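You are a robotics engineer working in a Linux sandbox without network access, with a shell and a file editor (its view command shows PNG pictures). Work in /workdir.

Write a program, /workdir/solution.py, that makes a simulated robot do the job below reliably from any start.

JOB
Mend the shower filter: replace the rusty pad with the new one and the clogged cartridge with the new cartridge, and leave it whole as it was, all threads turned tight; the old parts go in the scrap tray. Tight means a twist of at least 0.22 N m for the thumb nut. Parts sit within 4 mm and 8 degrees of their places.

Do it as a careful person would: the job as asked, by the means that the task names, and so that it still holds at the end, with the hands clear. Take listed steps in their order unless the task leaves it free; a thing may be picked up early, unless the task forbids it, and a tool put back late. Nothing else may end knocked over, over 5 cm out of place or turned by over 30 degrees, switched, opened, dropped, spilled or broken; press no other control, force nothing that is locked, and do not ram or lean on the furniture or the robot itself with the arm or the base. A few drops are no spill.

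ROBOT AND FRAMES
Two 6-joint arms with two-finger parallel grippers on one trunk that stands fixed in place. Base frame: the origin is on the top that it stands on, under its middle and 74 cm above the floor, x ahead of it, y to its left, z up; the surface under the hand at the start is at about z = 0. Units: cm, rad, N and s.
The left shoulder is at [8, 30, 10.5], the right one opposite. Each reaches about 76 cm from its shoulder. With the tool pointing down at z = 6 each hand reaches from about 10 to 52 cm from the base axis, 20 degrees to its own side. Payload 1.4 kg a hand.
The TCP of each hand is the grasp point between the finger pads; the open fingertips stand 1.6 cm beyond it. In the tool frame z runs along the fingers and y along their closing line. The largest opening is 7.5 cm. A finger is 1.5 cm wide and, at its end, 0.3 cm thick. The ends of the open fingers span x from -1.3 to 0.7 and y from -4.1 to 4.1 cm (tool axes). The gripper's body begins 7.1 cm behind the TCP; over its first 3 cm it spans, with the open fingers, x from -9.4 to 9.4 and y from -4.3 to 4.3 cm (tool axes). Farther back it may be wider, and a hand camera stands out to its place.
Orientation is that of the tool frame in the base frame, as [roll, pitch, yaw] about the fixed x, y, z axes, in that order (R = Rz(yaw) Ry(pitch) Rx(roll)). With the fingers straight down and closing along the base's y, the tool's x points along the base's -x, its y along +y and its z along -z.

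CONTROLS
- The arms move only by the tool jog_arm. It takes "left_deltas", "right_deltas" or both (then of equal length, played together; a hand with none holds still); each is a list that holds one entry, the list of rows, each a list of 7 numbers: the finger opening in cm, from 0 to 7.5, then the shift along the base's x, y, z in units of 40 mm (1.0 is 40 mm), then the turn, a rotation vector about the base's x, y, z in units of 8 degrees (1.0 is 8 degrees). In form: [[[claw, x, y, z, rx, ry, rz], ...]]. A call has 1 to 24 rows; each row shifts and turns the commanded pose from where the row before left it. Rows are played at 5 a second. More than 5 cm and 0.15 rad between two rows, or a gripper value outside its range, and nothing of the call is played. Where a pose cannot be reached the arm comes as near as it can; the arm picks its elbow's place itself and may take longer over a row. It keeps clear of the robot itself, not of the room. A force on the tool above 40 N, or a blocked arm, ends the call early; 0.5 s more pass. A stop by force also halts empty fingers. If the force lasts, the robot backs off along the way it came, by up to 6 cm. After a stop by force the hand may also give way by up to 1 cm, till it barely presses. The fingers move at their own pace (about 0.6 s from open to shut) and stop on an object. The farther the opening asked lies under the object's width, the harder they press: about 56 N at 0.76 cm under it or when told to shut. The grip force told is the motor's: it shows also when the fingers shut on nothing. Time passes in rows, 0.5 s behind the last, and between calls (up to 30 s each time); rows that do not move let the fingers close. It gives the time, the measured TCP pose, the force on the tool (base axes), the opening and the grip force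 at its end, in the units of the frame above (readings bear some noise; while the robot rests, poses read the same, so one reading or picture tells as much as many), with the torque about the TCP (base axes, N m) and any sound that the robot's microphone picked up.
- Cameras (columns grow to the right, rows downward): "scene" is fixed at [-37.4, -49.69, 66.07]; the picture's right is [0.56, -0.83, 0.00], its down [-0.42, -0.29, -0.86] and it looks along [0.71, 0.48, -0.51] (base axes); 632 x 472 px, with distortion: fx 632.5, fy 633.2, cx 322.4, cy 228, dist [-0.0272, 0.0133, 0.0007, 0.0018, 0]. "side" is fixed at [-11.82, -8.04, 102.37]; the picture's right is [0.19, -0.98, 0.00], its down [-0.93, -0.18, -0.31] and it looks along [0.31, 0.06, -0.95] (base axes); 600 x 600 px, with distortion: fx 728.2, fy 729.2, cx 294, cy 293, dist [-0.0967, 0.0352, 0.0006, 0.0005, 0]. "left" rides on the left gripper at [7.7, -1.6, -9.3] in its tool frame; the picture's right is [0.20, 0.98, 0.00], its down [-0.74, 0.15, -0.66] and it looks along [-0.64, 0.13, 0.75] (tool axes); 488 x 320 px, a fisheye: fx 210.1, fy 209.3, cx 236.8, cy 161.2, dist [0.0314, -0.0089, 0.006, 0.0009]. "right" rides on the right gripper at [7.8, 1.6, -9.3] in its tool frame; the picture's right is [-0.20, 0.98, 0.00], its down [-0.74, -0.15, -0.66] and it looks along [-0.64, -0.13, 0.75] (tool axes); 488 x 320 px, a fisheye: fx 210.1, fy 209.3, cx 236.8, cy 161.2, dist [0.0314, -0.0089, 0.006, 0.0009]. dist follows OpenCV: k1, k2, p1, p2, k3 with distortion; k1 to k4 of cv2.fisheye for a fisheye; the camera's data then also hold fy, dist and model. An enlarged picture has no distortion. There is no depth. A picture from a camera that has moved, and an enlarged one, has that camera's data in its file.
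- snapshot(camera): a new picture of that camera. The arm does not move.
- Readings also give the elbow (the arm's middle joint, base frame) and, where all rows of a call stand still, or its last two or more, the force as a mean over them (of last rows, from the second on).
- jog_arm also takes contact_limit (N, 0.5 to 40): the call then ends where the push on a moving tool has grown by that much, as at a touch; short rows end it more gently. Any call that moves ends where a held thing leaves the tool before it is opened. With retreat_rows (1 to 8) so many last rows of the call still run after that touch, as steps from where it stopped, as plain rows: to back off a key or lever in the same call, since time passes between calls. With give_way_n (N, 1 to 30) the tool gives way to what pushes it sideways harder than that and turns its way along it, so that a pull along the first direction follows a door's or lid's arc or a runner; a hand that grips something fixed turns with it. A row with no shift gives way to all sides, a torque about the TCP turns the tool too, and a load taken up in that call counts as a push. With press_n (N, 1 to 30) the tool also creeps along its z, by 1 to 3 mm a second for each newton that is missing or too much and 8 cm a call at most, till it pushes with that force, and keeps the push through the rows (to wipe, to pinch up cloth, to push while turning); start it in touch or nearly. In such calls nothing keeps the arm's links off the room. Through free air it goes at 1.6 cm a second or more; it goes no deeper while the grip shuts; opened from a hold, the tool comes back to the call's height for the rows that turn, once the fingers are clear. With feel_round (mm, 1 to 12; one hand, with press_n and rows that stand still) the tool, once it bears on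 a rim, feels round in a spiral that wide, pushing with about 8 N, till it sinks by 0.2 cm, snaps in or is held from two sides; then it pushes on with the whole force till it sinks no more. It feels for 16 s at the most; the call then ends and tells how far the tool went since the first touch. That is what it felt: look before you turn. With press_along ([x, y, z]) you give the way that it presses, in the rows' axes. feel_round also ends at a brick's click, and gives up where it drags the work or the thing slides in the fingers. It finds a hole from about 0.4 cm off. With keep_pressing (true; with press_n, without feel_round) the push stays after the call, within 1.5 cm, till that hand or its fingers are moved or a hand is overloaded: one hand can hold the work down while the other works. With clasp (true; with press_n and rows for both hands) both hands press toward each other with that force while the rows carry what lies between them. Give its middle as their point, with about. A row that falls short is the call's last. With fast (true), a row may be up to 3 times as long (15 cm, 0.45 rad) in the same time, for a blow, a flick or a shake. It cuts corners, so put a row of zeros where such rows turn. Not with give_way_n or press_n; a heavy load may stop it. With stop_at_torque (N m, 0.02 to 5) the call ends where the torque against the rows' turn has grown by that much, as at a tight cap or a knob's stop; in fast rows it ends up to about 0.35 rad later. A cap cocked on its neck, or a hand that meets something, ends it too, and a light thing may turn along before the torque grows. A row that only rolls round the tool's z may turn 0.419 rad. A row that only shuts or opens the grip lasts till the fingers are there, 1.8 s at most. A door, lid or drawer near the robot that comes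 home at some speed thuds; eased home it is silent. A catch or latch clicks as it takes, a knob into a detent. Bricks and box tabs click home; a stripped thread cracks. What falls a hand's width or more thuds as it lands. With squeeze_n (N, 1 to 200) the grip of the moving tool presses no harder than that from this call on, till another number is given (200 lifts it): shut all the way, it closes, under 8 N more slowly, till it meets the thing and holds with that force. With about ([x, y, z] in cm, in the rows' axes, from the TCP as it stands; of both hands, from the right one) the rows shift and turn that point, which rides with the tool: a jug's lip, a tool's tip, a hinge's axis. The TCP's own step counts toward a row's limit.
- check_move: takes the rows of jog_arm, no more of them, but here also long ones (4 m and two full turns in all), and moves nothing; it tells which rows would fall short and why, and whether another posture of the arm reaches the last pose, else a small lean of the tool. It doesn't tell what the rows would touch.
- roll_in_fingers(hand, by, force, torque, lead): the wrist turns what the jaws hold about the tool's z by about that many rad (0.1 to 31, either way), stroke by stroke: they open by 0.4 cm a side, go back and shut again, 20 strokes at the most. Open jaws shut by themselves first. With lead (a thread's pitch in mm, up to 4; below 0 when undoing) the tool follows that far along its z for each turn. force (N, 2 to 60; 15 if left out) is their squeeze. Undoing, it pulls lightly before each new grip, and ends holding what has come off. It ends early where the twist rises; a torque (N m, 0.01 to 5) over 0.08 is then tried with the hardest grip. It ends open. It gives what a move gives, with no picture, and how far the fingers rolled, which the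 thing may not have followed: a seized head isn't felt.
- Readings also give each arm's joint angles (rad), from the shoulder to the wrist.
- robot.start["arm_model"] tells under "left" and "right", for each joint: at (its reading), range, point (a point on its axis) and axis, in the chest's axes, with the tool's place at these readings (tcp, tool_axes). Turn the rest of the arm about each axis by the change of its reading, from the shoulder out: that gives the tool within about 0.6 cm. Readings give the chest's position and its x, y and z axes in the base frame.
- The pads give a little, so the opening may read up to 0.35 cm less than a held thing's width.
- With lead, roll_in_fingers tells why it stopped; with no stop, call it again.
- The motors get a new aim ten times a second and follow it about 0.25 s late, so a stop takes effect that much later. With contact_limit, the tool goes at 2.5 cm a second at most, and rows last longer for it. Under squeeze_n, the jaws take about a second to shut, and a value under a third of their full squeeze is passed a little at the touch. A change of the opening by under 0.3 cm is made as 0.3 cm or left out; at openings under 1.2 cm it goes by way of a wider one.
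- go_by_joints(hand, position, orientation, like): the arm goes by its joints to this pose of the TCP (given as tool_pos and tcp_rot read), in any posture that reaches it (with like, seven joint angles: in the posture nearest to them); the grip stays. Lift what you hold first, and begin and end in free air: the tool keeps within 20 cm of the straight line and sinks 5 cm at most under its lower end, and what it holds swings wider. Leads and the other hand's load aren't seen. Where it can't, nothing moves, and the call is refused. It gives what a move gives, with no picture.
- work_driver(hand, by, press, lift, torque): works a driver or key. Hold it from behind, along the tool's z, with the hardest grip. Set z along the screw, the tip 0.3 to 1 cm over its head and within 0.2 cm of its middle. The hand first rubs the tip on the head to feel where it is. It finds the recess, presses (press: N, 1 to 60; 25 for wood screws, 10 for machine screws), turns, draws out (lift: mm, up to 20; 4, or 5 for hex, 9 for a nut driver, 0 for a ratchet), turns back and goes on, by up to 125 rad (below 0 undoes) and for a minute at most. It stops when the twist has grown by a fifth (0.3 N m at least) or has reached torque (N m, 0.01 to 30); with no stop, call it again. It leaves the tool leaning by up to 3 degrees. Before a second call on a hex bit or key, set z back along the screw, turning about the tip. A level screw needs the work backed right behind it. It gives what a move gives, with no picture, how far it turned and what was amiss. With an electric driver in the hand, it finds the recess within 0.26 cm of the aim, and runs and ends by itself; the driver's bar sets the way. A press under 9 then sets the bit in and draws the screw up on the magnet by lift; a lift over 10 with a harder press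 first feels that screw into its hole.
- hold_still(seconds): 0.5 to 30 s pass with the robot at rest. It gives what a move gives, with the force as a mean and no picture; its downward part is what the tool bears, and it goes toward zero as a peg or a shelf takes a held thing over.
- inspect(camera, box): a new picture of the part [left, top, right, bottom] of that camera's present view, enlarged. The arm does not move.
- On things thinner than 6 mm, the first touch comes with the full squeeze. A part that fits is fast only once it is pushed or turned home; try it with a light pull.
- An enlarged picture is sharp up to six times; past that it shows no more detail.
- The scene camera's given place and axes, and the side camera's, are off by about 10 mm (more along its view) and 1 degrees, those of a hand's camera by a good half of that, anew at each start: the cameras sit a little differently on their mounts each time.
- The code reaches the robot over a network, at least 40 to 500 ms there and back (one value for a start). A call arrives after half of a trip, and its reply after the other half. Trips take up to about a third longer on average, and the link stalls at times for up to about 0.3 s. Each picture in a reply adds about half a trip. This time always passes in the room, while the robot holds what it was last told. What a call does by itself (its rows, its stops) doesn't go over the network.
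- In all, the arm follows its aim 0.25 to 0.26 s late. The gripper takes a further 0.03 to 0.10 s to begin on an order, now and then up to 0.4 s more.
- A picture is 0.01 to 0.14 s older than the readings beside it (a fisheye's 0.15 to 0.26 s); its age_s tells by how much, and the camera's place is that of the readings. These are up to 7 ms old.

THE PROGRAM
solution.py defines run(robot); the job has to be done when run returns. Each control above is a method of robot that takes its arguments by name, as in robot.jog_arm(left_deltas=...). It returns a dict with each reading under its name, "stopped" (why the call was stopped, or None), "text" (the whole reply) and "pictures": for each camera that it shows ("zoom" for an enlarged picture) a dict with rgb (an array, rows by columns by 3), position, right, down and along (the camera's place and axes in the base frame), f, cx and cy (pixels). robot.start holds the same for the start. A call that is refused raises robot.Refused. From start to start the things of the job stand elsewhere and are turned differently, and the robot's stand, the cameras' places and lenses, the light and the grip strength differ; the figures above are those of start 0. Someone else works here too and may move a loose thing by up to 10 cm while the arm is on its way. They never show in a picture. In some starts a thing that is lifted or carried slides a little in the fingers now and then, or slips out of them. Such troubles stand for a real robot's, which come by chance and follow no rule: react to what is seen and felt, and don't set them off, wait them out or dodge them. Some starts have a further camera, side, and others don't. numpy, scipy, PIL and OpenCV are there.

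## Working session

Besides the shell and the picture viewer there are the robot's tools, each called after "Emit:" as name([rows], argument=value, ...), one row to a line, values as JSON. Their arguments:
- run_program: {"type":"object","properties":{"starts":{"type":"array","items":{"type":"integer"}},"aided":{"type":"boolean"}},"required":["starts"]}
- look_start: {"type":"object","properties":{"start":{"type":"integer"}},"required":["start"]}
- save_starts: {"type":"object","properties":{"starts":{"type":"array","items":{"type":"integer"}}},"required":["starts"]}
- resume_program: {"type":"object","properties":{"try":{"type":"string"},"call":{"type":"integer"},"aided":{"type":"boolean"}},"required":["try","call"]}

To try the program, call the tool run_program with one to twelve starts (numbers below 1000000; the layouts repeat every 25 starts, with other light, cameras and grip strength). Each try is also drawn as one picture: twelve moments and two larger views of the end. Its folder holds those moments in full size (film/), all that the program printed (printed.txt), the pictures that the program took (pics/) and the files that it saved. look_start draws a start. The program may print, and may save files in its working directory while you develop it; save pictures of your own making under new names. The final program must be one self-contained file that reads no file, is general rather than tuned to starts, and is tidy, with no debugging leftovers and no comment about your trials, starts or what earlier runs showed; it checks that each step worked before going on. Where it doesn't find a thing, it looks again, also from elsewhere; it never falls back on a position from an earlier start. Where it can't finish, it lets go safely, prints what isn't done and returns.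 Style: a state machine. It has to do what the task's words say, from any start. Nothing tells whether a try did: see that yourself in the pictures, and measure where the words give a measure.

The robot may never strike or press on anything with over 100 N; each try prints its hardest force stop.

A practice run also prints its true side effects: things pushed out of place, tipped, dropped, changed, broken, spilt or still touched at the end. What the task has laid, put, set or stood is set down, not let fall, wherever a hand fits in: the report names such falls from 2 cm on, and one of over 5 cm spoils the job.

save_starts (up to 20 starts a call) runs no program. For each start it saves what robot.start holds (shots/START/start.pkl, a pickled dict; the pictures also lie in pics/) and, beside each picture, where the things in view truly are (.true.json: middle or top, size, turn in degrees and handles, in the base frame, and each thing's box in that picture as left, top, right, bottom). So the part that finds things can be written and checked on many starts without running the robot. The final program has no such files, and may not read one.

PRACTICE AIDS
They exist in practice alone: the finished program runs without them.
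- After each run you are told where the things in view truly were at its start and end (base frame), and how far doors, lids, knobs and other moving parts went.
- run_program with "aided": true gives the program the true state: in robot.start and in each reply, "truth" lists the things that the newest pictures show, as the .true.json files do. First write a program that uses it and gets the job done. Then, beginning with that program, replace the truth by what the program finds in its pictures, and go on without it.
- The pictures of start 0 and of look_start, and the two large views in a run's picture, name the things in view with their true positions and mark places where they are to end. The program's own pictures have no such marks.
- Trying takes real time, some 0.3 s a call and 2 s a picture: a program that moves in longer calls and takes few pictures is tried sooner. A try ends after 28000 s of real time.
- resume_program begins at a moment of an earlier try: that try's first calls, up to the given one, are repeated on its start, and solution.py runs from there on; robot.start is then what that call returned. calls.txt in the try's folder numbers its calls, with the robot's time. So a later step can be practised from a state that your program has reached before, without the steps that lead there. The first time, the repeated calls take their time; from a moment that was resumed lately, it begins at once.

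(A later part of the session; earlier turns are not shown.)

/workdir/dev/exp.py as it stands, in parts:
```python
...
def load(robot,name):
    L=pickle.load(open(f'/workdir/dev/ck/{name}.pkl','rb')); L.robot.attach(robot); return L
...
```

```bash
cd /workdir/dev && cat exp.py && cat dbg.py show.py mont.py truth.py f2.py && ls ../runs && cat ../solution.py
```

```text
"""experiments with true places for the obstacles"""
from harness import *
from sol import *
class Lab:
    def __init__(s,robot):
        s.robot=robot; s.things={}; s.arms=[Arm(robot,side,s.obstacles) for side in ('left','right')]
        T=robot.truth; s.guess=robot.T('filter bell')*[1,1,0]; s.site=s.guess.copy()
        s.things=dict(mast=Post(np.zeros(3),5.5,80),filter=Post(s.guess,3.2,17),plate=box((-4.5,-6,0),(4.5,6,4),0,s.guess),
            leaflet=leaflet_block(deg(T['leaflet']['yaw']+90),robot.T('leaflet')*[1,1,0]),tray=box((-7.5,-7.5,0),(7.5,7.5,3),deg(T['scrap tray']['yaw']),robot.T('scrap tray')*[1,1,0]),
            pad=Post(robot.T('new pad'),2.2,2),cart=Post(robot.T('new cartridge'),2.2,6),table=Block([(UP,0*UP)],np.eye(3),0*UP))
    def obstacles(s,arm): return [*s.things.values(),Post(arm.foot,5,12)]+[a.body() for a in s.arms if a is not arm]
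    def cal(s): s.site=calibrate([a.calibration for a in s.arms],s.guess,[.01,.01,.001])
    def fingers(s,a):
        p,R=a.pose(); v=a.zoom(p+R@UP,5); v=View(v.lens,*a.calibration.mount()); m=finger_model(7.5)
        f=fit_edges(v,m,np.eye(3),slide(v,m,np.eye(3),np.zeros(3),1.6,.8),[.01]*3+[.7]*3); a.calibration.add(None,None,v,f,True); s.cal(); print('fingers',f.score)
    def sight(s,a,model=whole_filter_model):
        v=a.zoom(at_height(s.site,7),12); n=len(a.calibration.sightings)-1; best=None; pos=at_height(s.site,0)
        for w in [np.zeros(3)]+([k*deg(4)*x for x in np.eye(3) for k in (-1,1)] if n<2 else []):
            rot=turn(w)@about_z(s.site[2]); p=slide(v,model,rot,pos,[8,3,1.5][min(n,2)],[4,1.5,0][min(n,2)])
            f=fit_edges(v,model,rot,p,[.08]*3+[2]*3,(14,8,4,3))
            if best is None or f.score>best.score: best=f
            if best.score>.85: break
        f=best; keep(v,'filter',fit=f); print('sight %.2f'%f.score,f.count,(f.pos+16*f.rot@UP-at_height(s.site,16))*10,a.stance(*a.pose()))
        if f.score>.65: a.calibration.add(a.q,a.slack,v,f); s.cal()
    def viewpoints(s,a,target,tilts,yaws,dists,raises):
        t,y,d,u=(g.ravel() for g in np.meshgrid(deg(tilts),deg(yaws),dists,deg(raises))); eye,axes=a.calibration.mount()
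        rot=tool_rot(heading(target-a.foot)+y,t); sight=np.cos(u)[:,None]*axes[2]-np.sin(u)[:,None]*axes[1]
        st=a.stance(target-apply(rot,eye+d[:,None]*sight),rot); gap,m=a.clearance(st,s.obstacles(a)); ok=(gap>2.5)&(m>.08)&(st[:,1]>13)
        return st[ok]
    def rest(s,a): a.travel(*a.pose_at(np.array([np.sign(a.foot[1])*.35,20,24,0,-.4,0])))
    def survey(s,a,n):
        for i in range(n):
            st=s.viewpoints(a,at_height(s.site,8),[-35,-25,-12,0,20] if i>2 else [-25,-12],range(-110,111,22) if i>1 else [-20,0,20],[22,26,32,40] if i>1 else [30,36],[14,24]); q=a.reach(st)[0]
            old=np.array([x.q for x in a.calibration.sightings[1:]]+[a.q]); score=length((q[:,None]-old)*[2,1,1,1,1,.5]).min(1)*(1 if i else -1)-.12*length(q-a.q)
            a.travel(*a.pose_at(st[score.argmax()])); s.sight(a)
def save(L,name): pickle.dump(L,open(f'/workdir/dev/ck/{name}.pkl','wb')); print('checkpoint',name,'call',L.robot.n)
def load(robot,name):
    L=pickle.load(open(f'/workdir/dev/ck/{name}.pkl','rb')); L.robot.attach(robot); return L
def say(a,t=''):
    p,R=a.pose(); print(t,'t %.1f'%a.robot.last['t'],'p',p,'st',np.degrees(a.stance(p,R)[3:]),'F',a.force,'T',a.torque,'w',a.width,'g',a.robot.last[a.side+'_gripper_force'],a.robot.last['stopped'] or '')
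def grasp(a,base,height,yaw,tilt,x=.15):
    rot=tool_rot(heading(base-a.foot)+yaw,tilt); return base+height*UP-rot@[x,0,1.6],rot
def swing(a,axis,angle,rise=0,**k):
    p,R=a.pose(); t=np.linspace(0,1,30); W=about_z(t*angle); return a.follow(axis+apply(W,p-axis)+np.outer(t*rise,UP),W@R,**k)
def tr(L,n):
    t=L.robot.truth[n]; return '%s %s yaw %s tilt %s'%(n,t['centre'],t['yaw'],t['tilt'])
# name: radius, height, seat, grip height, tilt, x, squeeze
PARTS={'thumb nut':(1.8,1.8,15.1,.9,-25,.15,20),'sealing ring':(1.3,.9,14.2,.34,-25,.15,10),'filter bell':(2.9,10.2,4,5.5,-30,.15,20),'spreader disc':(2.25,1.2,12,.38,-25,.15,15),
 'clogged cartridge':(2.2,6,6,3.8,-25,.15,15),'new cartridge':(2.2,6,6,3.8,-25,.15,15),'rusty pad':(2.15,2,4,.45,20,-.45,10),'new pad':(2.15,2,4,.45,20,-.45,10)}
def shot(L,a,n,tag,base=None,rad=None):
    r,h=PARTS[n][:2]
    if base is None: p,R=a.pose(); base=p+R@L.held
    v=a.zoom(base+h/2*UP,rad or np.hypot(r,h/2)*1.35+.3); keep(v,n+' '+tag,name=n,base=base,truth=dict(L.robot.truth[n]),pose=a.pose(),width=a.width)
def best_yaw(L,a,n,bases,skip=()):
    r,h,seat,gh,tilt,x,sq=PARTS[n]; yaws=deg(np.arange(-120,121,5.)); obs=[o for k,o in L.things.items() if k not in ('table',n,*skip)]+[Post(a.foot,5,12)]
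    st=np.array([[a.stance(*grasp(a,b,gh,y,deg(tilt),x)) for y in yaws] for b in bases]); gap,m=a.clearance(st,obs,a.hand(2*r+2,np.zeros((0,4))))
    sc=-20*(m.min(0)<.04)+np.minimum(gap.min(0),3)+10*np.minimum(m.min(0),.2)-.3*np.abs(yaws); i=sc.argmax(); print('   yaw',np.degrees(yaws[i]).round(),'gap %.1f margin %.2f'%(gap.min(0)[i],m.min(0)[i])); return yaws[i]
def pick(L,a,n,base,lift,skip=()):
    r,h,seat,gh,tilt,x,sq=PARTS[n]; yaw=best_yaw(L,a,n,[base,base+lift*UP],skip); p,R=grasp(a,base,gh,yaw,deg(tilt),x); up=max(h-gh+2,min(lift,17.5-base[2]-gh))
    a.grip(7.5); a.travel(p+up*UP,R); shot(L,a,n,'before',base); a.line(p+.6*UP,R); a.settle(p+.6*UP,R,.12,3); a.line(p,R); shot(L,a,n,'open',base)
    a.grip(0,sq); p1,R1=a.pose(); L.held=R1.T@(base-p1); L.heldR=R1.T; L.things.pop(n,None); print(n,'grip miss',p1-p,'w',a.width)
    for z in np.linspace(0,lift,int(lift/4)+2)[1:]: a.line(p+z*UP,R)
    say(a,'  lifted'); shot(L,a,n,'held'); print('   ',tr(L,n),'nominal',a.pose()[0]+a.pose()[1]@L.held+h/2*UP); setload(L,a,n)
def setload(L,a,n):
    r,h=PARTS[n][:2]; k=min(r,h/2); pts=[(r-k)*np.array([np.cos(t),np.sin(t),0])+z*UP for t in np.arange(8)*np.pi/4 for z in np.unique(np.linspace(k,h-k,3))]
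    a.load=np.c_[np.array(pts)@L.heldR.T+L.held,np.full(len(pts),k)]
def place(L,a,n,base,skip=()):
    r,h,seat,gh,tilt,x,sq=PARTS[n]; yaw=best_yaw(L,a,n,[base,base+4*UP],skip); R=tool_rot(heading(base-a.foot)+yaw,deg(tilt)); p=base-R@L.held
    a.travel(p+(2.5+(3 if base[2] else 0))*UP,R); shot(L,a,n,'over table'); print('   ',tr(L,n),'nominal',a.pose()[0]+a.pose()[1]@L.held+h/2*UP); a.line(p+.8*UP,R); a.settle(p+.8*UP,R,.15,2)
    a.line(p-.3*UP,R,step=.4,rest=2); say(a,'  set'); print('    z off %.2f'%(a.pose()[0][2]-p[2])); a.grip(2*r+1.6); a.load=np.zeros((0,4)); a.line(p+(h-gh+2.5)*UP,R); shot(L,a,n,'left',base); print('   ',tr(L,n)); L.things[n]=Post(base,r,h)
def rodpic(L,a,tag): keep(a.zoom(at_height(L.site,15.5),2.5),'rod '+tag,base=at_height(L.site,0),pose=a.pose())
def thread(L,a,n,off=(0,0,0),tip=16.2):
    r,h,seat,gh,tilt,x,sq=PARTS[n]; F=at_height(L.site,0); yaw=best_yaw(L,a,n,[F+seat*UP,F+17*UP],['filter','stack']); R=tool_rot(heading(F-a.foot)+yaw,deg(tilt)); side=unit(at_height(R[:,0],0))
    at=lambda z: F+z*UP+np.array(off)-R@L.held
    a.travel(at(17.2)-(r+1.5)*side,R); shot(L,a,n,'beside'); rodpic(L,a,n); print('   ',tr(L,n),'nominal',a.pose()[0]+a.pose()[1]@L.held+h/2*UP)
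    a.line(at(17.2),R); a.settle(at(17.2),R,.1,3)
    for z in (16.7,16.2,15.7,15.2)[:3 if seat>15 else 4]:
        a.line(at(z),R,step=.5,rest=2); print('  z',z,'miss',a.pose()[0]-at(z),'F',a.force,'T',a.torque)
    shot(L,a,n,'on'); print('   ',tr(L,n),'nominal',a.pose()[0]+a.pose()[1]@L.held+h/2*UP)
    if seat<15:
      for z in np.linspace(15.2,seat-.2,int((15.2-seat)/3)+2)[1:]:
        a.line(at(z),R,step=1,rest=2); print('  z %.1f'%z,'miss',a.pose()[0]-at(z),'F',a.force,'T',a.torque)
      shot(L,a,n,'seated'); a.grip(2*r+1.6); a.load=np.zeros((0,4)); a.line(at(max(seat+h+1,16.8)),R); shot(L,a,n,'left',F+seat*UP); print('   ',tr(L,n))
import numpy as np, cv2
def overlay(view,model,rot,pos,gamma=.7,col=(0,255,0),im=None):
    if im is None: im=(255*(view.lens['rgb']/255.)**gamma).astype(np.uint8)
    for e in model(rot.T@(view.eye-pos)):
        if not len(e.points): continue
        W=e.points@rot.T+pos; b=view.blocked(W)
        for q,bb in zip(view.project(W),b):
            if np.abs(q).max()<5000: cv2.circle(im,(int(round(q[0]*8)),int(round(q[1]*8))),8,(255,0,255) if bb else col,-1,cv2.LINE_AA,3)
    return im
def label(im,t):
    im=np.ascontiguousarray(im); cv2.putText(im,t,(4,16),0,.5,(0,0,0),3); cv2.putText(im,t,(4,16),0,.5,(255,255,0),1); return im
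import sys,glob; from harness import *; from sol import *; from mont import mont
def views(run): return pickle.load(open(sorted(glob.glob(f'/workdir/runs/{run}*'))[0]+'/views.pkl','rb'))
def asview(e): return View(e['pic'],e['eye'],e['axes'])
def pic(e,g=.7): return (255*(e['pic']['rgb']/255.)**g).astype(np.uint8)
if __name__=='__main__':
    V=views(sys.argv[1]); sel=eval('V[%s]'%sys.argv[2]) if len(sys.argv)>2 else V
    mont([label(overlay(asview(e),whole_filter_model,e['fit'].rot,e['fit'].pos) if e['tag']=='filter' else pic(e),e['tag']) for e in sel],'a',int(sys.argv[3]) if len(sys.argv)>3 else 4,int(sys.argv[4]) if len(sys.argv)>4 else 320)
import cv2,numpy as np
def mont(ims,path,cols=4,size=None):
    ims=[np.ascontiguousarray(i) for i in ims]
    if size: ims=[cv2.resize(i,(size,int(size*i.shape[0]/i.shape[1])),interpolation=cv2.INTER_AREA) for i in ims]
    h=max(i.shape[0] for i in ims); w=max(i.shape[1] for i in ims)
    R=(len(ims)+cols-1)//cols; o=np.zeros((R*h,cols*w,3),np.uint8)
    for k,i in enumerate(ims): o[k//cols*h:k//cols*h+i.shape[0],k%cols*w:k%cols*w+i.shape[1]]=i
    cv2.imwrite('/workdir/view/'+path+'.png',o[...,::-1])
import json,glob,pickle
def truth(i):
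    T={}
    for f in sorted(glob.glob(f'/workdir/shots/{i}/pics/*.true.json')):
        for t in json.load(open(f))['things']:
            if 'centre' in t: T[t['name']]=t
    return T
def start(i): return pickle.load(open(f'/workdir/shots/{i}/start.pkl','rb'))
from f1 import *
np.set_printoptions(precision=2,suppress=True,linewidth=250)
Y=deg(np.arange(-90,91,15))
for i in (13,10,0,23):
    b=setup(i); nut=b.parts[0]; print(i,b.site)
    for a in b.arms:
      for tilt in (-15,-25,-35,-42):
        h=nut.hold(tilt); o=''
        for z in (15.1,16.5):
            st=a.stance(*h.tool(a,b.on_rod(z)[None],Y)); q,m=a.reach(st); gap,_=a.clearance(st,[*b.furniture(),*b.loose()],a.hand(5,NO_LOAD))
            j=np.minimum(q-a.chain.low,a.chain.high-q).argmin(-1)
            o+=' | '+' '.join(('ok' if g>.6 and mm>.03 else 'g ' if g<=.6 else 'j%d'%jj) for g,mm,jj in zip(gap,m,j))
        print('  ',a.side[0],tilt,o)
003_start0
004_start0
005_start0
006_start0
007_start0
007_start16
007_start9
008_start0
009_start0
010_start0
011_start0
012_start0
013_start0
014_start0
015_start0
016_start0
017_start0
018_start0
019_start0
020_start0
import sys; sys.path.insert(0,'/workdir/dev')
from exp import *
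def run(robot):
    L=load(robot,'near'); a=L.arms[1]; F=at_height(L.site,0); n='thumb nut'
    try:
        for k,sq in enumerate((20,20,20,20,20,50)):
            p,R=grasp(a,F+15.15*UP,.9,deg(45),deg(-25)); a.settle(p,R,.1,2); a.grip(0,sq); o=''; y0=heading(a.pose()[1][:,1])
            for i in range(9):
                a.jog(np.array([[0,0,0,0,0,0]]*0+[np.r_[(about_z(-deg(10))-np.eye(3))@(a.pose()[0]-F),0,0,-deg(10)]*.5]*2+[np.zeros(6)]*2))
                o+=' %.0f:%.2f'%(np.degrees(wrap(y0-heading(a.pose()[1][:,1]))),a.torque[2])
                if 'crack' in a.robot.last['text']: o+=' CRACK'
            shot(L,a,n,'turned',F+15.1*UP); print(k,L.robot.n,tr(L,n),tr(L,'sealing ring'),a.width,a.robot.last.get('right_gripper_force')); print('    ',o)
            a.grip(4.6); p,R=grasp(a,F+15.15*UP,.9,deg(45),deg(-25)); swing(a,F,wrap(heading(R[:,1])-heading(a.pose()[1][:,1])),rest=0,turn_step=.145)
    finally: dump(L.robot)
```

View /workdir/start0/pics/000_scene.png

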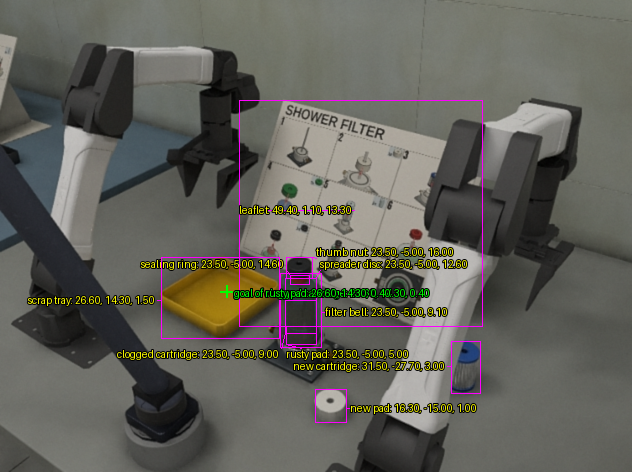

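```bash
cd /workdir/runs && ls 011_start0 019_start0 | head -40; for r in 009 010 011; do echo == $r; cat ${r}_start0/solution.py 2>/dev/null | head -40; done
```

```text
011_start0:
calls.pkl
calls.txt
film
film.png
pics
printed.txt
solution.py
views.pkl

019_start0:
calls.pkl
calls.txt
film
film.png
pics
printed.txt
solution.py
views.pkl
== 009
import sys; sys.path.insert(0,'/workdir/dev')
from exp import *
def run(robot):
    L=load(robot,'nut0'); a=L.arms[1]; rng=np.random.default_rng(1)
    try:
        p,R=a.pose(); a.line(p+3*UP,R); cmd=a.q.copy(); rec=[]; q0=a.q.copy()
        def go(dq,n=1,rest=0):
            nonlocal cmd
            qs=cmd+np.linspace(0,1,n+1)[:,None]*dq; P,Rr=a.chain.walk(qs)[:2]; cmd=cmd+dq
            a.jog(np.vstack([np.c_[np.diff(P,axis=0),turn_of(Rr[1:]@inverse(Rr[:-1]))],np.zeros((rest,6))])); rec.append((cmd-q0,a.q-q0,n,rest)); print(n,rest,np.round((cmd-q0)*1000).astype(int),np.round((a.q-cmd)*1000,1))
        for i in range(5): go(np.zeros(6))
        for s in (1,-1):
            for i in range(8): go(s*np.full(6,.003))
        for n,rest in ((1,0),(4,0),(4,3)):
            for i in range(6): go((-1)**i*np.full(6,.025),n,rest)
        pickle.dump(rec,open('rec.pkl','wb'))
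    finally: dump(L.robot)
== 010
import sys; sys.path.insert(0,'/workdir/dev')
from exp import *
def run(robot):
    L=load(robot,'nut0'); a=L.arms[1]
    try:
        p,R=a.pose(); a.line(p+7*UP,R)
        def go(d,n=1,**k):
            p=a.read_pos; R=a.read_rot; a.jog(np.tile(np.r_[np.array(d)/n,0,0,0],(n,1)),**k); return np.r_[(a.read_pos-p-d)*10,np.degrees(turn_of(a.read_rot@R.T))]
        def series(name,d,n,c,**k):
            go([0,0,.8]); go([0,0,-.8]); z=a.read_pos[2]; E=np.array([go(d,n,**k) for i in range(c)]); C=np.cumsum(E,0)
            print(name,'sd of step',E.std(0),'x',np.round(C[:,0],1),'y',np.round(C[:,1],1),'z',np.round(C[:,2],1)); go([0,0,z-a.read_pos[2]],3)
        series('tiny',[0,0,-.002],1,8)
        series('small',[0,0,-.03],1,10)
        series('0.4/1',[0,0,-.4],1,10)
        series('0.4/8',[0,0,-.4],8,10)
        series('0.4/1 contact',[0,0,-.4],1,10,contact_limit=8)
    finally: dump(L.robot)
== 011
import sys; sys.path.insert(0,'/workdir/dev')
from exp import *
def run(robot):
    L=load(robot,'nut0'); a=L.arms[1]; a.drag=np.zeros(6); seat=at_height(L.site,15.1)
    try:
        a.grip(5.0); z=0
        for k in range(5):
            p,R=grasp(a,seat,.9+z,deg(-40),deg(-25)); a.settle(p,R,.1,3); say(a,'open')
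            a.grip(0,20); say(a,'shut'); 
            if k==0:
                keep(a.zoom(seat+UP,3),'held')
                for i in range(8): swing(a,seat,deg(10),rest=2); say(a,' turn')
            else: swing(a,seat,deg(80),rest=2); say(a,' turn')
            keep(a.zoom(seat+UP,3),'turned'); print(tr(L,'thumb nut'))
            p1,R1=a.pose(); a.line(p1+.5*UP,R1,rest=2); say(a,' pull'); print('   rise',a.pose()[0]-p1)
            if a.pose()[0][2]-p1[2]>.35: break
            a.jog(np.array([[0,0,-.5,0,0,0]])); say(a,' back')
            a.grip(5.0); swing(a,seat,deg(-80))
        save(L,'nut1')
    finally: dump(L.robot)
```

```bash
cd /workdir/runs && for r in 012 018 019 020; do echo == $r; cat ${r}_start0/printed.txt | cut -c1-220 | head -70; done
```

```text
== 012
0 88 thumb nut [23.5, -5.0, 16.2] yaw 54.0 tilt 0 rise 0.07 [-1.32 -0.03 -4.75] [ 0.   -0.07 -0.03] 3.51
1 95 thumb nut [23.5, -5.0, 16.2] yaw 161.0 tilt 0 rise 0.05 [-1.91 -0.37 -4.25] [ 0.08 -0.2  -0.02] 3.48
2 103 thumb nut [23.5, -5.0, 16.2] yaw -89.0 tilt 0 rise 0.06 [-0.58 -0.32 -1.65] [ 0.    0.   -0.05] 3.43
3 110 thumb nut [23.5, -5.0, 16.3] yaw 20.0 tilt 0 rise 0.03 [-1.42 -0.07 -3.63] [ 0.02 -0.19 -0.02] 3.51
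4 117 thumb nut [23.5, -5.0, 16.3] yaw 126.0 tilt 0 rise 0.04 [-0.96  0.33 -2.41] [-0.02 -0.23 -0.01] 3.43
5 125 thumb nut [23.5, -5.0, 16.4] yaw -124.0 tilt 0 rise 0.07 [-1.69 -0.35 -4.7 ] [ 0.14 -0.2  -0.08] 3.48
6 133 thumb nut [23.5, -5.0, 16.4] yaw -17.0 tilt 0 rise 0.05 [-0.67 -0.53 -3.2 ] [ 0.05 -0.11 -0.03] 3.51
7 139 thumb nut [23.5, -5.0, 16.4] yaw 93.0 tilt 0 rise 0.06 [-0.26  0.84 -5.04] [-0.09 -0.01 -0.02] 3.43
8 146 thumb nut [23.5, -5.0, 16.5] yaw -158.0 tilt 0 rise 0.08 [-0.89 -0.07 -3.1 ] [ 0.01 -0.06 -0.08] 3.51
9 153 thumb nut [23.5, -5.0, 16.5] yaw -52.0 tilt 0 rise 0.04 [-1.3  -0.77 -4.96] [ 0.02 -0.13 -0.04] 3.46
10 160 thumb nut [23.5, -5.0, 16.5] yaw 58.0 tilt 0 rise 0.11 [-0.41  0.01 -3.83] [ 0.02 -0.01 -0.03] 3.46
11 168 thumb nut [23.5, -5.0, 16.6] yaw 165.0 tilt 0 rise 0.03 [-0.73 -0.01 -2.58] [-0.03  0.11 -0.03] 3.51
12 175 thumb nut [23.5, -5.0, 16.6] yaw -86.0 tilt 0 rise 0.06 [-1.48 -0.4  -2.95] [ 0.09 -0.12 -0.03] 3.43
13 182 thumb nut [23.5, -5.0, 16.7] yaw 23.0 tilt 0 rise 0.06 [-0.36 -0.59 -1.27] [-0.02  0.04 -0.06] 3.51
14 189 thumb nut [23.5, -5.0, 16.7] yaw 130.0 tilt 0 rise 0.05 [-1.63 -0.56 -4.64] [ 0.08 -0.21  0.02] 3.46
15 196 thumb nut [23.5, -5.0, 16.7] yaw -120.0 tilt 0 rise 0.09 [-1.3  -0.02 -1.93] [ 0.07 -0.2  -0.08] 3.46
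16 203 thumb nut [23.4, -4.8, 17.4] yaw -11.0 tilt 1 rise 0.65 [-0.61 -0.39 -0.68] [ 0.03 -0.02 -0.06] 3.51
checkpoint nut2 call 205
== 018
   yaw -30.0 gap 3.2 margin 0.39
spreader disc grip miss [-0.09  0.01 -0.02] w 4.37
  lifted t 602.7 p [ 24.57 -35.68   4.98] st [-31.21 -25.11  -0.22] F [ 0.6  1.  -0.3] T [ 0.   -0.02  0.02] w 4.37 g 9.2 
    spreader disc [25.7, -35.7, 3.7] yaw -117.0 tilt 0 nominal [ 25.03 -36.09   3.71]
   yaw 0.0 gap 8.3 margin 0.44
    spreader disc [25.9, -1.9, 17.6] yaw -16.0 tilt 1 nominal [26.04 -2.01 17.6 ]
  z 16.7 miss [0.06 0.15 0.08] F [0.32 0.54 0.58] T [-0.03  0.03  0.  ]
  z 16.2 miss [ 0.1  -0.04 -0.1 ] F [0.41 1.39 0.89] T [ 0.   -0.01 -0.03]
  z 15.7 miss [-0.01 -0.12  0.05] F [-0.11  0.91  0.56] T [-0.02 -0.02  0.  ]
  z 15.2 miss [0.06 0.03 0.1 ] F [ 0.67 -0.12  0.62] T [-0.02  0.01  0.01]
    spreader disc [23.6, -4.9, 16.0] yaw -16.0 tilt 1 nominal [23.56 -4.96 15.9 ]
  z 13.5 miss [-0.01 -0.08 -0.2 ] F [0.3  0.79 0.59] T [-0.02  0.02  0.04]
  z 11.8 miss [0.05 0.04 0.19] F [0.78 0.73 1.62] T [ 0.01 -0.02  0.  ]
    spreader disc [23.5, -4.9, 12.6] yaw -16.0 tilt 0
   yaw 0.0 gap 3.6 margin 0.62
filter bell grip miss [ 0.12 -0.02 -0.02] w 5.67
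  lifted t 638.4 p [ 19.61 -51.19   9.49] st [ -0.3  -29.22  -0.04] F [-0.8  0.1 -1.6] T [0.01 0.   0.02] w 5.67 g 16.0 
    filter bell [21.4, -51.3, 7.7] yaw 158.0 tilt 1 nominal [ 19.77 -51.66   7.64]
   yaw 0.0 gap 5.4 margin 0.34
    filter bell [26.1, -1.4, 22.6] yaw -91.0 tilt 1 nominal [26.24 -1.78 22.44]
  z 16.7 miss [-0.03 -0.05 -0.14] F [ 0.4   0.77 -0.19] T [-0.01 -0.02  0.02]
  z 16.2 miss [-0.01  0.01  0.01] F [ 0.21  0.97 -0.11] T [-0.01  0.    0.02]
  z 15.7 miss [ 0.03  0.06 -0.01] F [ 0.33  0.9  -0.21] T [ 0.02  0.04 -0.02]
  z 15.2 miss [-0.01 -0.05 -0.08] F [ 0.27  0.09 -0.7 ] T [ 0.02 -0.01 -0.05]
    filter bell [23.4, -4.8, 20.3] yaw -91.0 tilt 1 nominal [23.49 -5.04 20.22]
  z 12.3 miss [ 0.08  0.02 -0.  ] F [ 0.78  1.02 -0.18] T [0.01 0.04 0.01]
  z 9.5 miss [ 0.01 -0.03  0.07] F [ 0.49  1.06 -0.25] T [-0.01  0.03  0.01]
  z 6.7 miss [0.01 0.   0.17] F [ 0.33  0.54 -0.35] T [-0.05  0.02 -0.03]
  z 3.8 miss [-0.05 -0.16  0.2 ] F [-0.34 -2.51  3.46] T [ 0.17  0.08 -0.01]
    filter bell [23.6, -5.0, 9.1] yaw -91.0 tilt 0
   yaw 0.0 gap 7.5 margin 0.65
sealing ring grip miss [-0.06  0.01  0.05] w 2.5
  lifted t 677.6 p [ 33.5  -39.79   4.9 ] st [ -0.03 -24.79  -0.07] F [ 1.5  0.2 -0.1] T [ 0.03  0.05 -0.04] w 2.5 g 11.3 
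    sealing ring [35.0, -39.3, 3.4] yaw -162.0 tilt 0 nominal [ 34.07 -39.98   3.44]
   yaw 0.0 gap 10.4 margin 0.44
    sealing ring [25.4, -2.6, 17.6] yaw -89.0 tilt 1 nominal [25.4 -2.7 17.6]
  z 16.7 miss [-0.05 -0.07 -0.04] F [0.38 0.9  0.62] T [-0.02  0.03  0.01]
  z 16.2 miss [0.05 0.01 0.03] F [0.18 0.21 0.27] T [-0.01 -0.01 -0.02]
  z 15.7 miss [ 0.03 -0.01  0.49] F [ 0.77 -0.31  3.03] T [0.01 0.01 0.01]
  z 15.2 miss [-0.06 -0.04 -0.4 ] F [0.37 0.53 0.41] T [-0.02  0.01 -0.01]
    sealing ring [23.4, -5.0, 15.2] yaw -88.0 tilt 7 nominal [23.42 -5.06 15.25]
  z 14.0 miss [-0.08  0.03  0.24] F [0.77 0.45 1.91] T [0.02 0.04 0.02]
    sealing ring [23.5, -4.9, 14.7] yaw -88.0 tilt 0
   yaw 90.0 gap 2.8 margin 0.37
thumb nut grip miss [-0.07 -0.06 -0.13] w 3.51
  lifted t 707.3 p [ 32.23 -14.66   5.43] st [ 90.26 -25.1   -0.49] F [ 0.  -0.6  0.3] T [ 0.   -0.03 -0.01] w 3.51 g 16.8 
    thumb nut [32.2, -14.1, 4.0] yaw 5.0 tilt 0 nominal [ 32.03 -14.14   4.04]
   yaw 0.0 gap 10.8 margin 0.42
    thumb nut [25.7, -2.3, 17.9] yaw -60.0 tilt 2 nominal [25.91 -2.35 17.89]
  z 16.7 miss [-0.07 -0.02 -0.01] F [0.51 1.22 0.47] T [ 0.02 -0.05  0.01]
  z 16.2 miss [0.   0.05 0.09] F [0.21 0.71 1.16] T [-0.01  0.01 -0.02]
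  z 15.7 miss [-0.02 -0.    0.55] F [-0.48  0.43  3.01] T [-0.03  0.01  0.  ]
    thumb nut [23.2, -4.9, 17.2] yaw -60.0 tilt 2 nominal [23.51 -4.96 17.16]
checkpoint nuton call 489
== 019
0.3 miss [ 0.08  0.25 -0.06] F [0.15 0.81 4.22] thumb nut [23.5, -5.0, 16.7] yaw -60.0 tilt 0
0.2 miss [ 0.06  0.13 -0.02] F [0.21 0.18 3.48] thumb nut [23.5, -5.0, 16.7] yaw -58.0 tilt 0
-0.2 miss [ 0.07 -0.01  0.4 ] F [ 0.09 -0.39  5.23] thumb nut [23.9, -4.9, 17.2] yaw -58.0 tilt 3
0.12 miss [-0.01  0.06  0.01] F [0.31 0.43 3.08] thumb nut [23.5, -5.0, 16.7] yaw -58.0 tilt 0
0 miss [ 0.   -0.04  0.03] F [0.89 0.27 2.83] thumb nut [23.5, -5.0, 16.7] yaw -57.0 tilt 0
0 531 thumb nut [23.5, -5.0, 16.7] yaw -110.0 tilt 0 z 18.14 [-0.74 -0.47  2.5 ] [-0.24  0.01  0.04] 3.46
1 537 thumb nut [23.5, -5.0, 16.7] yaw 141.0 tilt 0 z 18.19 [ 0.48 -0.88 -0.04] [0.01 0.03 0.07] 3.46
2 542 thumb nut [23.5, -5.0, 16.7] yaw 34.0 tilt 0 z 18.16 [-0.04 -0.14 -0.65] [-0.2  -0.01  0.07] 3.51
3 549 thumb nut [23.5, -5.0, 16.6] yaw -75.0 tilt 0 z 18.11 [ 0.79 -1.24  0.04] [-0.06  0.03  0.07] 3.43
4 555 thumb nut [23.5, -5.0, 16.6] yaw 177.0 tilt 0 z 17.99 [ 0.2   0.22 -0.22] [-0.09 -0.04  0.07] 3.51
5 562 thumb nut [23.5, -5.0, 16.5] yaw 69.0 tilt 0 z 18.08 [ 0.77 -0.7  -0.08] [0.07 0.03 0.03] 3.46
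6 568 thumb nut [23.5, -5.0, 16.5] yaw -40.0 tilt 0 z 18.02 [ 0.77 -0.45 -0.1 ] [-0.17  0.09  0.08] 3.46
7 573 thumb nut [23.5, -5.0, 16.5] yaw -148.0 tilt 0 z 18.01 [-0.31 -0.66 -0.28] [-0.11 -0.01  0.  ] 3.51
8 578 thumb nut [23.5, -5.0, 16.4] yaw 104.0 tilt 0 z 18.07 [ 0.03 -0.14  0.04] [-0.13 -0.05  0.01] 3.43
9 583 thumb nut [23.5, -5.0, 16.4] yaw -4.0 tilt 0 z 17.88 [-0.36 -0.87 -1.21] [-0.18 -0.03  0.07] 3.51
10 588 thumb nut [23.5, -5.0, 16.4] yaw -112.0 tilt 0 z 17.98 [-0.04 -0.92  0.52] [-0.18 -0.01 -0.02] 3.48
11 594 thumb nut [23.5, -5.0, 16.3] yaw 139.0 tilt 0 z 17.84 [ 0.09 -1.51  0.14] [ 0.16 -0.04  0.08] 3.43
12 601 thumb nut [23.5, -5.0, 16.3] yaw 31.0 tilt 0 z 17.69 [1.31 0.15 0.03] [-0.1   0.06  0.03] 3.51
13 607 thumb nut [23.5, -5.0, 16.2] yaw -76.0 tilt 0 z 17.75 [-0.17 -0.22  0.17] [-0.18 -0.06 -0.02] 3.43
14 612 thumb nut [23.5, -5.0, 16.2] yaw 176.0 tilt 0 z 17.79 [0.   0.52 0.72] [-0.25  0.04  0.04] 3.51
15 617 thumb nut [23.5, -5.0, 16.2] yaw 68.0 tilt 0 z 17.66 [-0.06  0.1   0.07] [-0.19 -0.06  0.06] 3.48
16 623 thumb nut [23.5, -5.0, 16.1] yaw -41.0 tilt 0 z 17.73 [ 0.17 -0.93  0.19] [ 0.16 -0.01  0.04] 3.43
checkpoint near call 625
== 020
0 638 thumb nut [23.5, -5.0, 16.1] yaw -127.0 tilt 0 sealing ring [23.5, -4.9, 14.7] yaw -88.0 tilt 0 3.51 None
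      10:-0.02 20:0.02 30:0.05 40:0.01 50:0.04 60:0.06 71:0.05 81:0.00 91:0.03
1 652 thumb nut [23.5, -5.0, 16.1] yaw 145.0 tilt 0 sealing ring [23.5, -4.9, 14.7] yaw -88.0 tilt 0 3.46 None
      9:0.08 20:-0.02 30:0.01 40:0.08 50:0.09 60:0.03 70:0.08 81:-0.01 91:0.05
2 667 thumb nut [23.5, -5.0, 16.0] yaw 55.0 tilt 0 sealing ring [23.5, -4.9, 14.7] yaw -88.0 tilt 0 3.46 None
      10:0.05 20:0.06 30:0.09 41:0.03 51:0.07 60:0.01 71:0.00 81:0.00 91:0.02
3 681 thumb nut [23.5, -5.0, 16.0] yaw -35.0 tilt 0 sealing ring [23.5, -4.9, 14.7] yaw -88.0 tilt 0 3.46 None
      10:0.06 20:0.02 30:0.08 40:0.03 50:0.09 60:0.05 70:0.01 81:0.03 91:0.06
4 696 thumb nut [23.5, -5.0, 16.0] yaw -55.0 tilt 0 sealing ring [23.5, -4.9, 14.7] yaw -88.0 tilt 0 0.0 None
      9:0.12 18:0.29 27:0.37 39:0.26 48:0.27 59:0.25 70:0.12 82:-0.02 93:0.02
5 710 thumb nut [23.5, -5.0, 16.0] yaw -87.0 tilt 0 sealing ring [23.5, -4.9, 14.7] yaw -89.0 tilt 0 0.0 None
      7:0.56 16:0.73 25:0.93 35:0.86 45:0.71 53:1.20 67:0.54 78:0.50 92:-0.03
```

```bash
cd /workdir/runs && for r in 012 017 019; do echo == $r; cat ${r}_start0/solution.py | cut -c1-260; done; cat 017_start0/printed.txt | cut -c1-200; cat 020_start0/calls.txt | tail -5; python3 - <<'E'
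import pickle
L=pickle.load(open('020_start0/calls.pkl','rb'))
print(L[3][1],L[3][2]); print(L[3][3])
E
```

```text
== 012
import sys; sys.path.insert(0,'/workdir/dev')
from exp import *
def run(robot):
    L=load(robot,'nut1'); a=L.arms[1]; seat=at_height(L.site,15.1)
    try:
        z=.1
        for k in range(26):
            a.grip(4.6); swing(a,seat,deg(-55)-a.stance(*a.pose())[3]+heading(seat-a.foot)-a.stance(*a.pose())[0],rest=0)
            p,R=grasp(a,seat,.9+z,deg(-55),deg(-25)); a.settle(p,R,.1,2)
            a.grip(0,20); p0=a.pose()[0]; n0=L.robot.n
            swing(a,seat,deg(110),rise=.6,rest=2); p1,R1=a.pose()
            keep(a.zoom(seat+UP,3),'turned'); print(k,n0,tr(L,'thumb nut'),'rise %.2f'%(p1-p0)[2],a.force,a.torque,a.width); z=L.robot.T('thumb nut')[2]-16
            if (p1-p0)[2]>.35: break
            a.jog(np.array([[0,0,-.55,0,0,0]]))
        save(L,'nut2')
    finally: dump(L.robot)
== 017
import sys; sys.path.insert(0,'/workdir/dev')
from exp import *
def run(robot):
    L=load(robot,'bare'); a=L.arms[1]; F=at_height(L.site,0)
    try:
        p,R=a.pose(); a.line(p+[3,0,4],R)
        n='new pad'; PARTS[n]=(2.15,2,4,.45,20,-.45,5); L.things.pop('pad'); pick(L,a,n,L.robot.T(n)*[1,1,0]-[.3,.2,0],3); thread(L,a,n)
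        save(L,'pad')
        n='new cartridge'; L.things.pop('cart'); pick(L,a,n,L.robot.T(n)*[1,1,0]-[.6,.5,0],3); thread(L,a,n)
        save(L,'cart')
    finally: dump(L.robot)
== 019
import sys; sys.path.insert(0,'/workdir/dev')
from exp import *
def run(robot):
    L=load(robot,'nuton'); a=L.arms[1]; F=at_height(L.site,0); n='thumb nut'
    try:
        p,R=a.pose(); R=tool_rot(heading(F-a.foot),deg(-25)); L.held=L.held+R.T@[-.28,.08,0]; side=unit(at_height(R[:,0],0)); at=lambda z,o=0: F+z*UP+o*side-R@L.held
        for o in (.3,.2,-.2,.12,0):
            a.line(at(16.9,o),R); a.settle(at(16.9,o),R,.08,3)
            for z in (16.45,15.9,15.4): a.line(at(z,o),R,step=.4,rest=2)
            shot(L,a,n,'try'); print(o,'miss',a.pose()[0]-at(15.87,o),'F',a.force,tr(L,n))
        for k in range(26):
            if k==0: swing(a,F,deg(-55),rest=2)
            else: 
                p,R=grasp(a,F+z*UP,.9,deg(55),deg(-25)); a.settle(p,R,.1,2); a.grip(0,20); t0=a.torque; swing(a,F,deg(-110),rest=2,turn_step=.145)
            shot(L,a,n,'turned',F+15.5*UP); print(k,L.robot.n,tr(L,n),'z %.2f'%a.pose()[0][2],a.force,a.torque,a.width); z=L.robot.T(n)[2]-.9
            a.grip(4.6); swing(a,F,deg(110),rest=0,turn_step=.145)
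            if z<15.25: break
        save(L,'near')
    finally: dump(L.robot)
   yaw -120.0 gap 1.9 margin 0.36
new pad grip miss [-0.12 -0.04 -0.11] w 3.74
  lifted t 523.5 p [ 15.85 -15.39   5.17] st [-120.16   20.12    0.05] F [-0.4 -0.7 -0.9] T [0.02 0.01 0.04] w 3.61 g 3.3 
    new pad [15.9, -15.1, 4.2] yaw -113.0 tilt 0 nominal [ 15.92 -15.24   4.18]
   yaw -120.0 gap 0.4 margin 0.18
    new pad [25.2, -8.0, 18.1] yaw -114.0 tilt 1 nominal [25.44 -8.24 17.97]
  z 16.7 miss [-0.09 -0.01  0.15] F [0.86 0.81 0.96] T [ 0.   -0.02  0.  ]
  z 16.2 miss [-0.01 -0.09  0.2 ] F [-0.13  0.62  0.51] T [0.   0.   0.01]
  z 15.7 miss [0.11 0.03 0.26] F [ 0.96 -1.21  2.57] T [-0.01  0.    0.  ]
  z 15.2 miss [ 0.08  0.02 -0.18] F [ 1.19 -0.93  2.03] T [-0.04  0.09  0.01]
    new pad [23.5, -4.9, 16.0] yaw -110.0 tilt 8 nominal [23.59 -4.97 16.02]
  z 12.3 miss [-0.09  0.15  0.37] F [ 1.11 -3.24  6.35] T [0.02 0.04 0.02]
  z 9.5 miss [ 0.01  0.09 -0.12] F [-0.59  0.99  1.27] T [-0.01  0.03  0.05]
  z 6.7 miss [ 0.03  0.03 -0.02] F [-0.22  1.19  0.79] T [ 0.02 -0.01 -0.01]
  z 3.8 miss [0.03 0.07 0.  ] F [ 0.5  -1.13  4.51] T [-0.09  0.1   0.01]
    new pad [23.6, -5.0, 5.0] yaw -109.0 tilt 0
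checkpoint pad call 353
   yaw -5.0 gap 3.3 margin 0.60
new cartridge grip miss [-0.05  0.06  0.1 ] w 4.32
  lifted t 562.0 p [ 30.13 -28.17   8.08] st [ -5.01 -24.59  -0.04] F [ 0.5  0.4 -0.6] T [-0.03 -0.02  0.03] w 4.32 g 15.5 
    new cartridge [31.3, -27.7, 5.7] yaw -141.0 tilt 1 nominal [ 30.69 -28.25   5.66]
   yaw 0.0 gap 5.7 margin 0.30
    new cartridge [25.7, -1.7, 19.8] yaw -87.0 tilt 1 nominal [25.89 -2.04 19.83]
  z 16.7 miss [-0.01  0.05  0.02] F [0.33 0.72 0.48] T [-0.03  0.02 -0.03]
  z 16.2 miss [-0.04  0.01  0.13] F [0.29 0.9  0.  ] T [-0.02  0.02 -0.01]
  z 15.7 miss [-0.06 -0.03 -0.06] F [0.46 0.92 0.43] T [ 0.   -0.04  0.  ]
  z 15.2 miss [ 0.04 -0.02 -0.05] F [0.08 0.86 0.63] T [0.   0.   0.02]
    new cartridge [23.5, -4.8, 18.1] yaw -87.0 tilt 1 nominal [23.55 -5.03 18.15]
  z 12.8 miss [-0.   -0.05  0.02] F [0.53 0.79 0.43] T [-0.02  0.01  0.03]
  z 10.5 miss [ 0.05 -0.12  0.02] F [-0.07  0.18  0.02] T [0.02 0.   0.02]
  z 8.2 miss [-0.01 -0.11 -0.03] F [ 0.23 -0.17  0.03] T [-0.01  0.01  0.02]
  z 5.8 miss [-0.02 -0.09  0.24] F [ 0.53 -0.7   1.41] T [ 0.03  0.03 -0.02]
    new cartridge [23.5, -4.9, 9.0] yaw -87.0 tilt 0
checkpoint cart call 384
708 1074.9 s jog_arm
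709 1076.9 s jog_arm
710 1077.0 s inspect
711 1078.4 s jog_arm
712 1081.6 s jog_arm
jog_arm {'right_deltas': [[[0.0, -0.01154678390730962, -0.002349113077345195, 0.0, 0.0, 0.0, -0.625], [0.0, -0.01154678390730962, -0.002349113077345195, 0.0, 0.0, 0.0, -0.625], [0.0, 0.0, 0.0, 0.0, 0.0, 0.0, 0.0], [0.0, 0.0, 0.0, 0.0, 0.0, 0.0, 0.0]]]}
{'stopped': None, 'text': "t: 960.7\nleft_tool_pos: [25.06, 37.06, 23.99]\nleft_tcp_rot: [-3.14, 0.405, -2.794]\nleft_force: [0.9, -0.1, 0.6]\nleft_mean force: [0.6, -0.11, 0.63]\nleft_torque: [0.01, -0.03, 0.01]\nleft_width: 7.49\nleft_gripper_force: 0.0\nleft_joint angles: [-0.356, -0.349, 0.0, 1.641, 1.443, 1.566, -0.009]\nleft_elbow: [-0.6, 27.58, 35.3]\nright_tool_pos: [23.26, -3.61, 18.52]\nright_tcp_rot: [-3.056, 0.478, -1.53]\nright_force: [1.0, -0.3, 1.4]\nright_mean force: [1.66, 0.08, 1.76]\nright_torque: [0.03, -0.12, -0.02]\nright_width: 3.48\nright_gripper_force: 16.4\nright_joint angles: [0.955, -0.082, 0.0, 1.688, 1.096, 1.358, -0.586]\nright_elbow: [5.91, -30.12, 36.8]\nright joints allow a turn about the tool's z of: [2.793, -1.396]\nchest position: [0.01, -0.0, 10.49]\nchest axes: [[1.0, 0.0, 0.0], [0.0, 1.0, 0.0], [0.0, 0.0, 1.0]]", 't': 960.7, 'left_tool_pos': [25.06, 37.06, 23.99], 'left_tcp_rot': [-3.14, 0.405, -2.794], 'left_force': [0.9, -0.1, 0.6], 'left_mean force': [0.6, -0.11, 0.63], 'left_torque': [0.01, -0.03, 0.01], 'left_width': 7.49, 'left_gripper_force': 0.0, 'left_joint angles': [-0.356, -0.349, 0.0, 1.641, 1.443, 1.566, -0.009], 'left_elbow': [-0.6, 27.58, 35.3], 'right_tool_pos': [23.26, -3.61, 18.52], 'right_tcp_rot': [-3.056, 0.478, -1.53], 'right_force': [1.0, -0.3, 1.4], 'right_mean force': [1.66, 0.08, 1.76], 'right_torque': [0.03, -0.12, -0.02], 'right_width': 3.48, 'right_gripper_force': 16.4, 'right_joint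 angles': [0.955, -0.082, 0.0, 1.688, 1.096, 1.358, -0.586], 'right_elbow': [5.91, -30.12, 36.8], "right joints allow a turn about the tool's z of": [2.793, -1.396], 'chest position': [0.01, -0.0, 10.49], 'chest axes': [[1.0, 0.0, 0.0], [0.0, 1.0, 0.0], [0.0, 0.0, 1.0]], 'truth': [{'name': 'new pad', 'centre': [23.6, -5.0, 5.0], 'size': [4.3, 4.3, 2.0], 'yaw': -109.0, 'tilt': 0, 'foot_top_z': [4.0, 6.0]}, {'name': 'new cartridge', 'centre': [23.5, -4.9, 9.0], 'size': [4.4, 4.4, 6.0], 'yaw': -87.0, 'tilt': 0, 'foot_top_z': [6.0, 12.0]}, {'name': 'spreader disc', 'centre': [23.6, -4.9, 12.6], 'size': [4.5, 4.5, 1.2], 'yaw': -16.0, 'tilt': 0, 'foot_top_z': [12.0, 13.2]}, {'name': 'filter bell', 'centre': [23.6, -5.0, 9.1], 'size': [5.8, 5.8, 10.2], 'yaw': -91.0, 'tilt': 0, 'foot_top_z': [4.0, 14.2]}, {'name': 'sealing ring', 'centre': [23.5, -4.9, 14.7], 'size': [2.6, 2.6, 0.9], 'yaw': -88.0, 'tilt': 0, 'foot_top_z': [14.2, 15.1]}, {'name': 'thumb nut', 'centre': [23.5, -5.0, 16.1], 'size': [3.6, 3.6, 1.8], 'yaw': -51.0, 'tilt': 0, 'foot_top_z': [15.2, 17.0]}, {'name': 'rusty pad', 'centre': [14.5, 4.1, 1.0], 'size': [4.3, 4.3, 2.0], 'yaw': -8.0, 'tilt': 0, 'foot_top_z': [0.0, 2.0]}, {'name': 'clogged cartridge', 'centre': [26.9, 15.1, 3.4], 'size': [4.4, 4.4, 6.0], 'yaw': -80.0, 'tilt': 0, 'foot_top_z': [0.4, 6.4]}, {'name': 'scrap tray', 'top': [26.6, 14.3, 0.4], 'size': [14.2, 14.2], 'yaw': -93.0}, {'name': 'scrap tray', 'centre': [26.6, 14.3, 1.5], 'size': [15.0, 15.0, 3.0], 'yaw': -93.0, 'tilt': 0, 'foot_top_z': [0.0, 3.0]}, {'name': 'leaflet', 'centre': [49.4, 1.1, 13.3], 'size': [42.0, 19.3, 26.5], 'yaw': -93.0, 'tilt': 0, 'foot_top_z': [0.0, 26.5]}]}
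```

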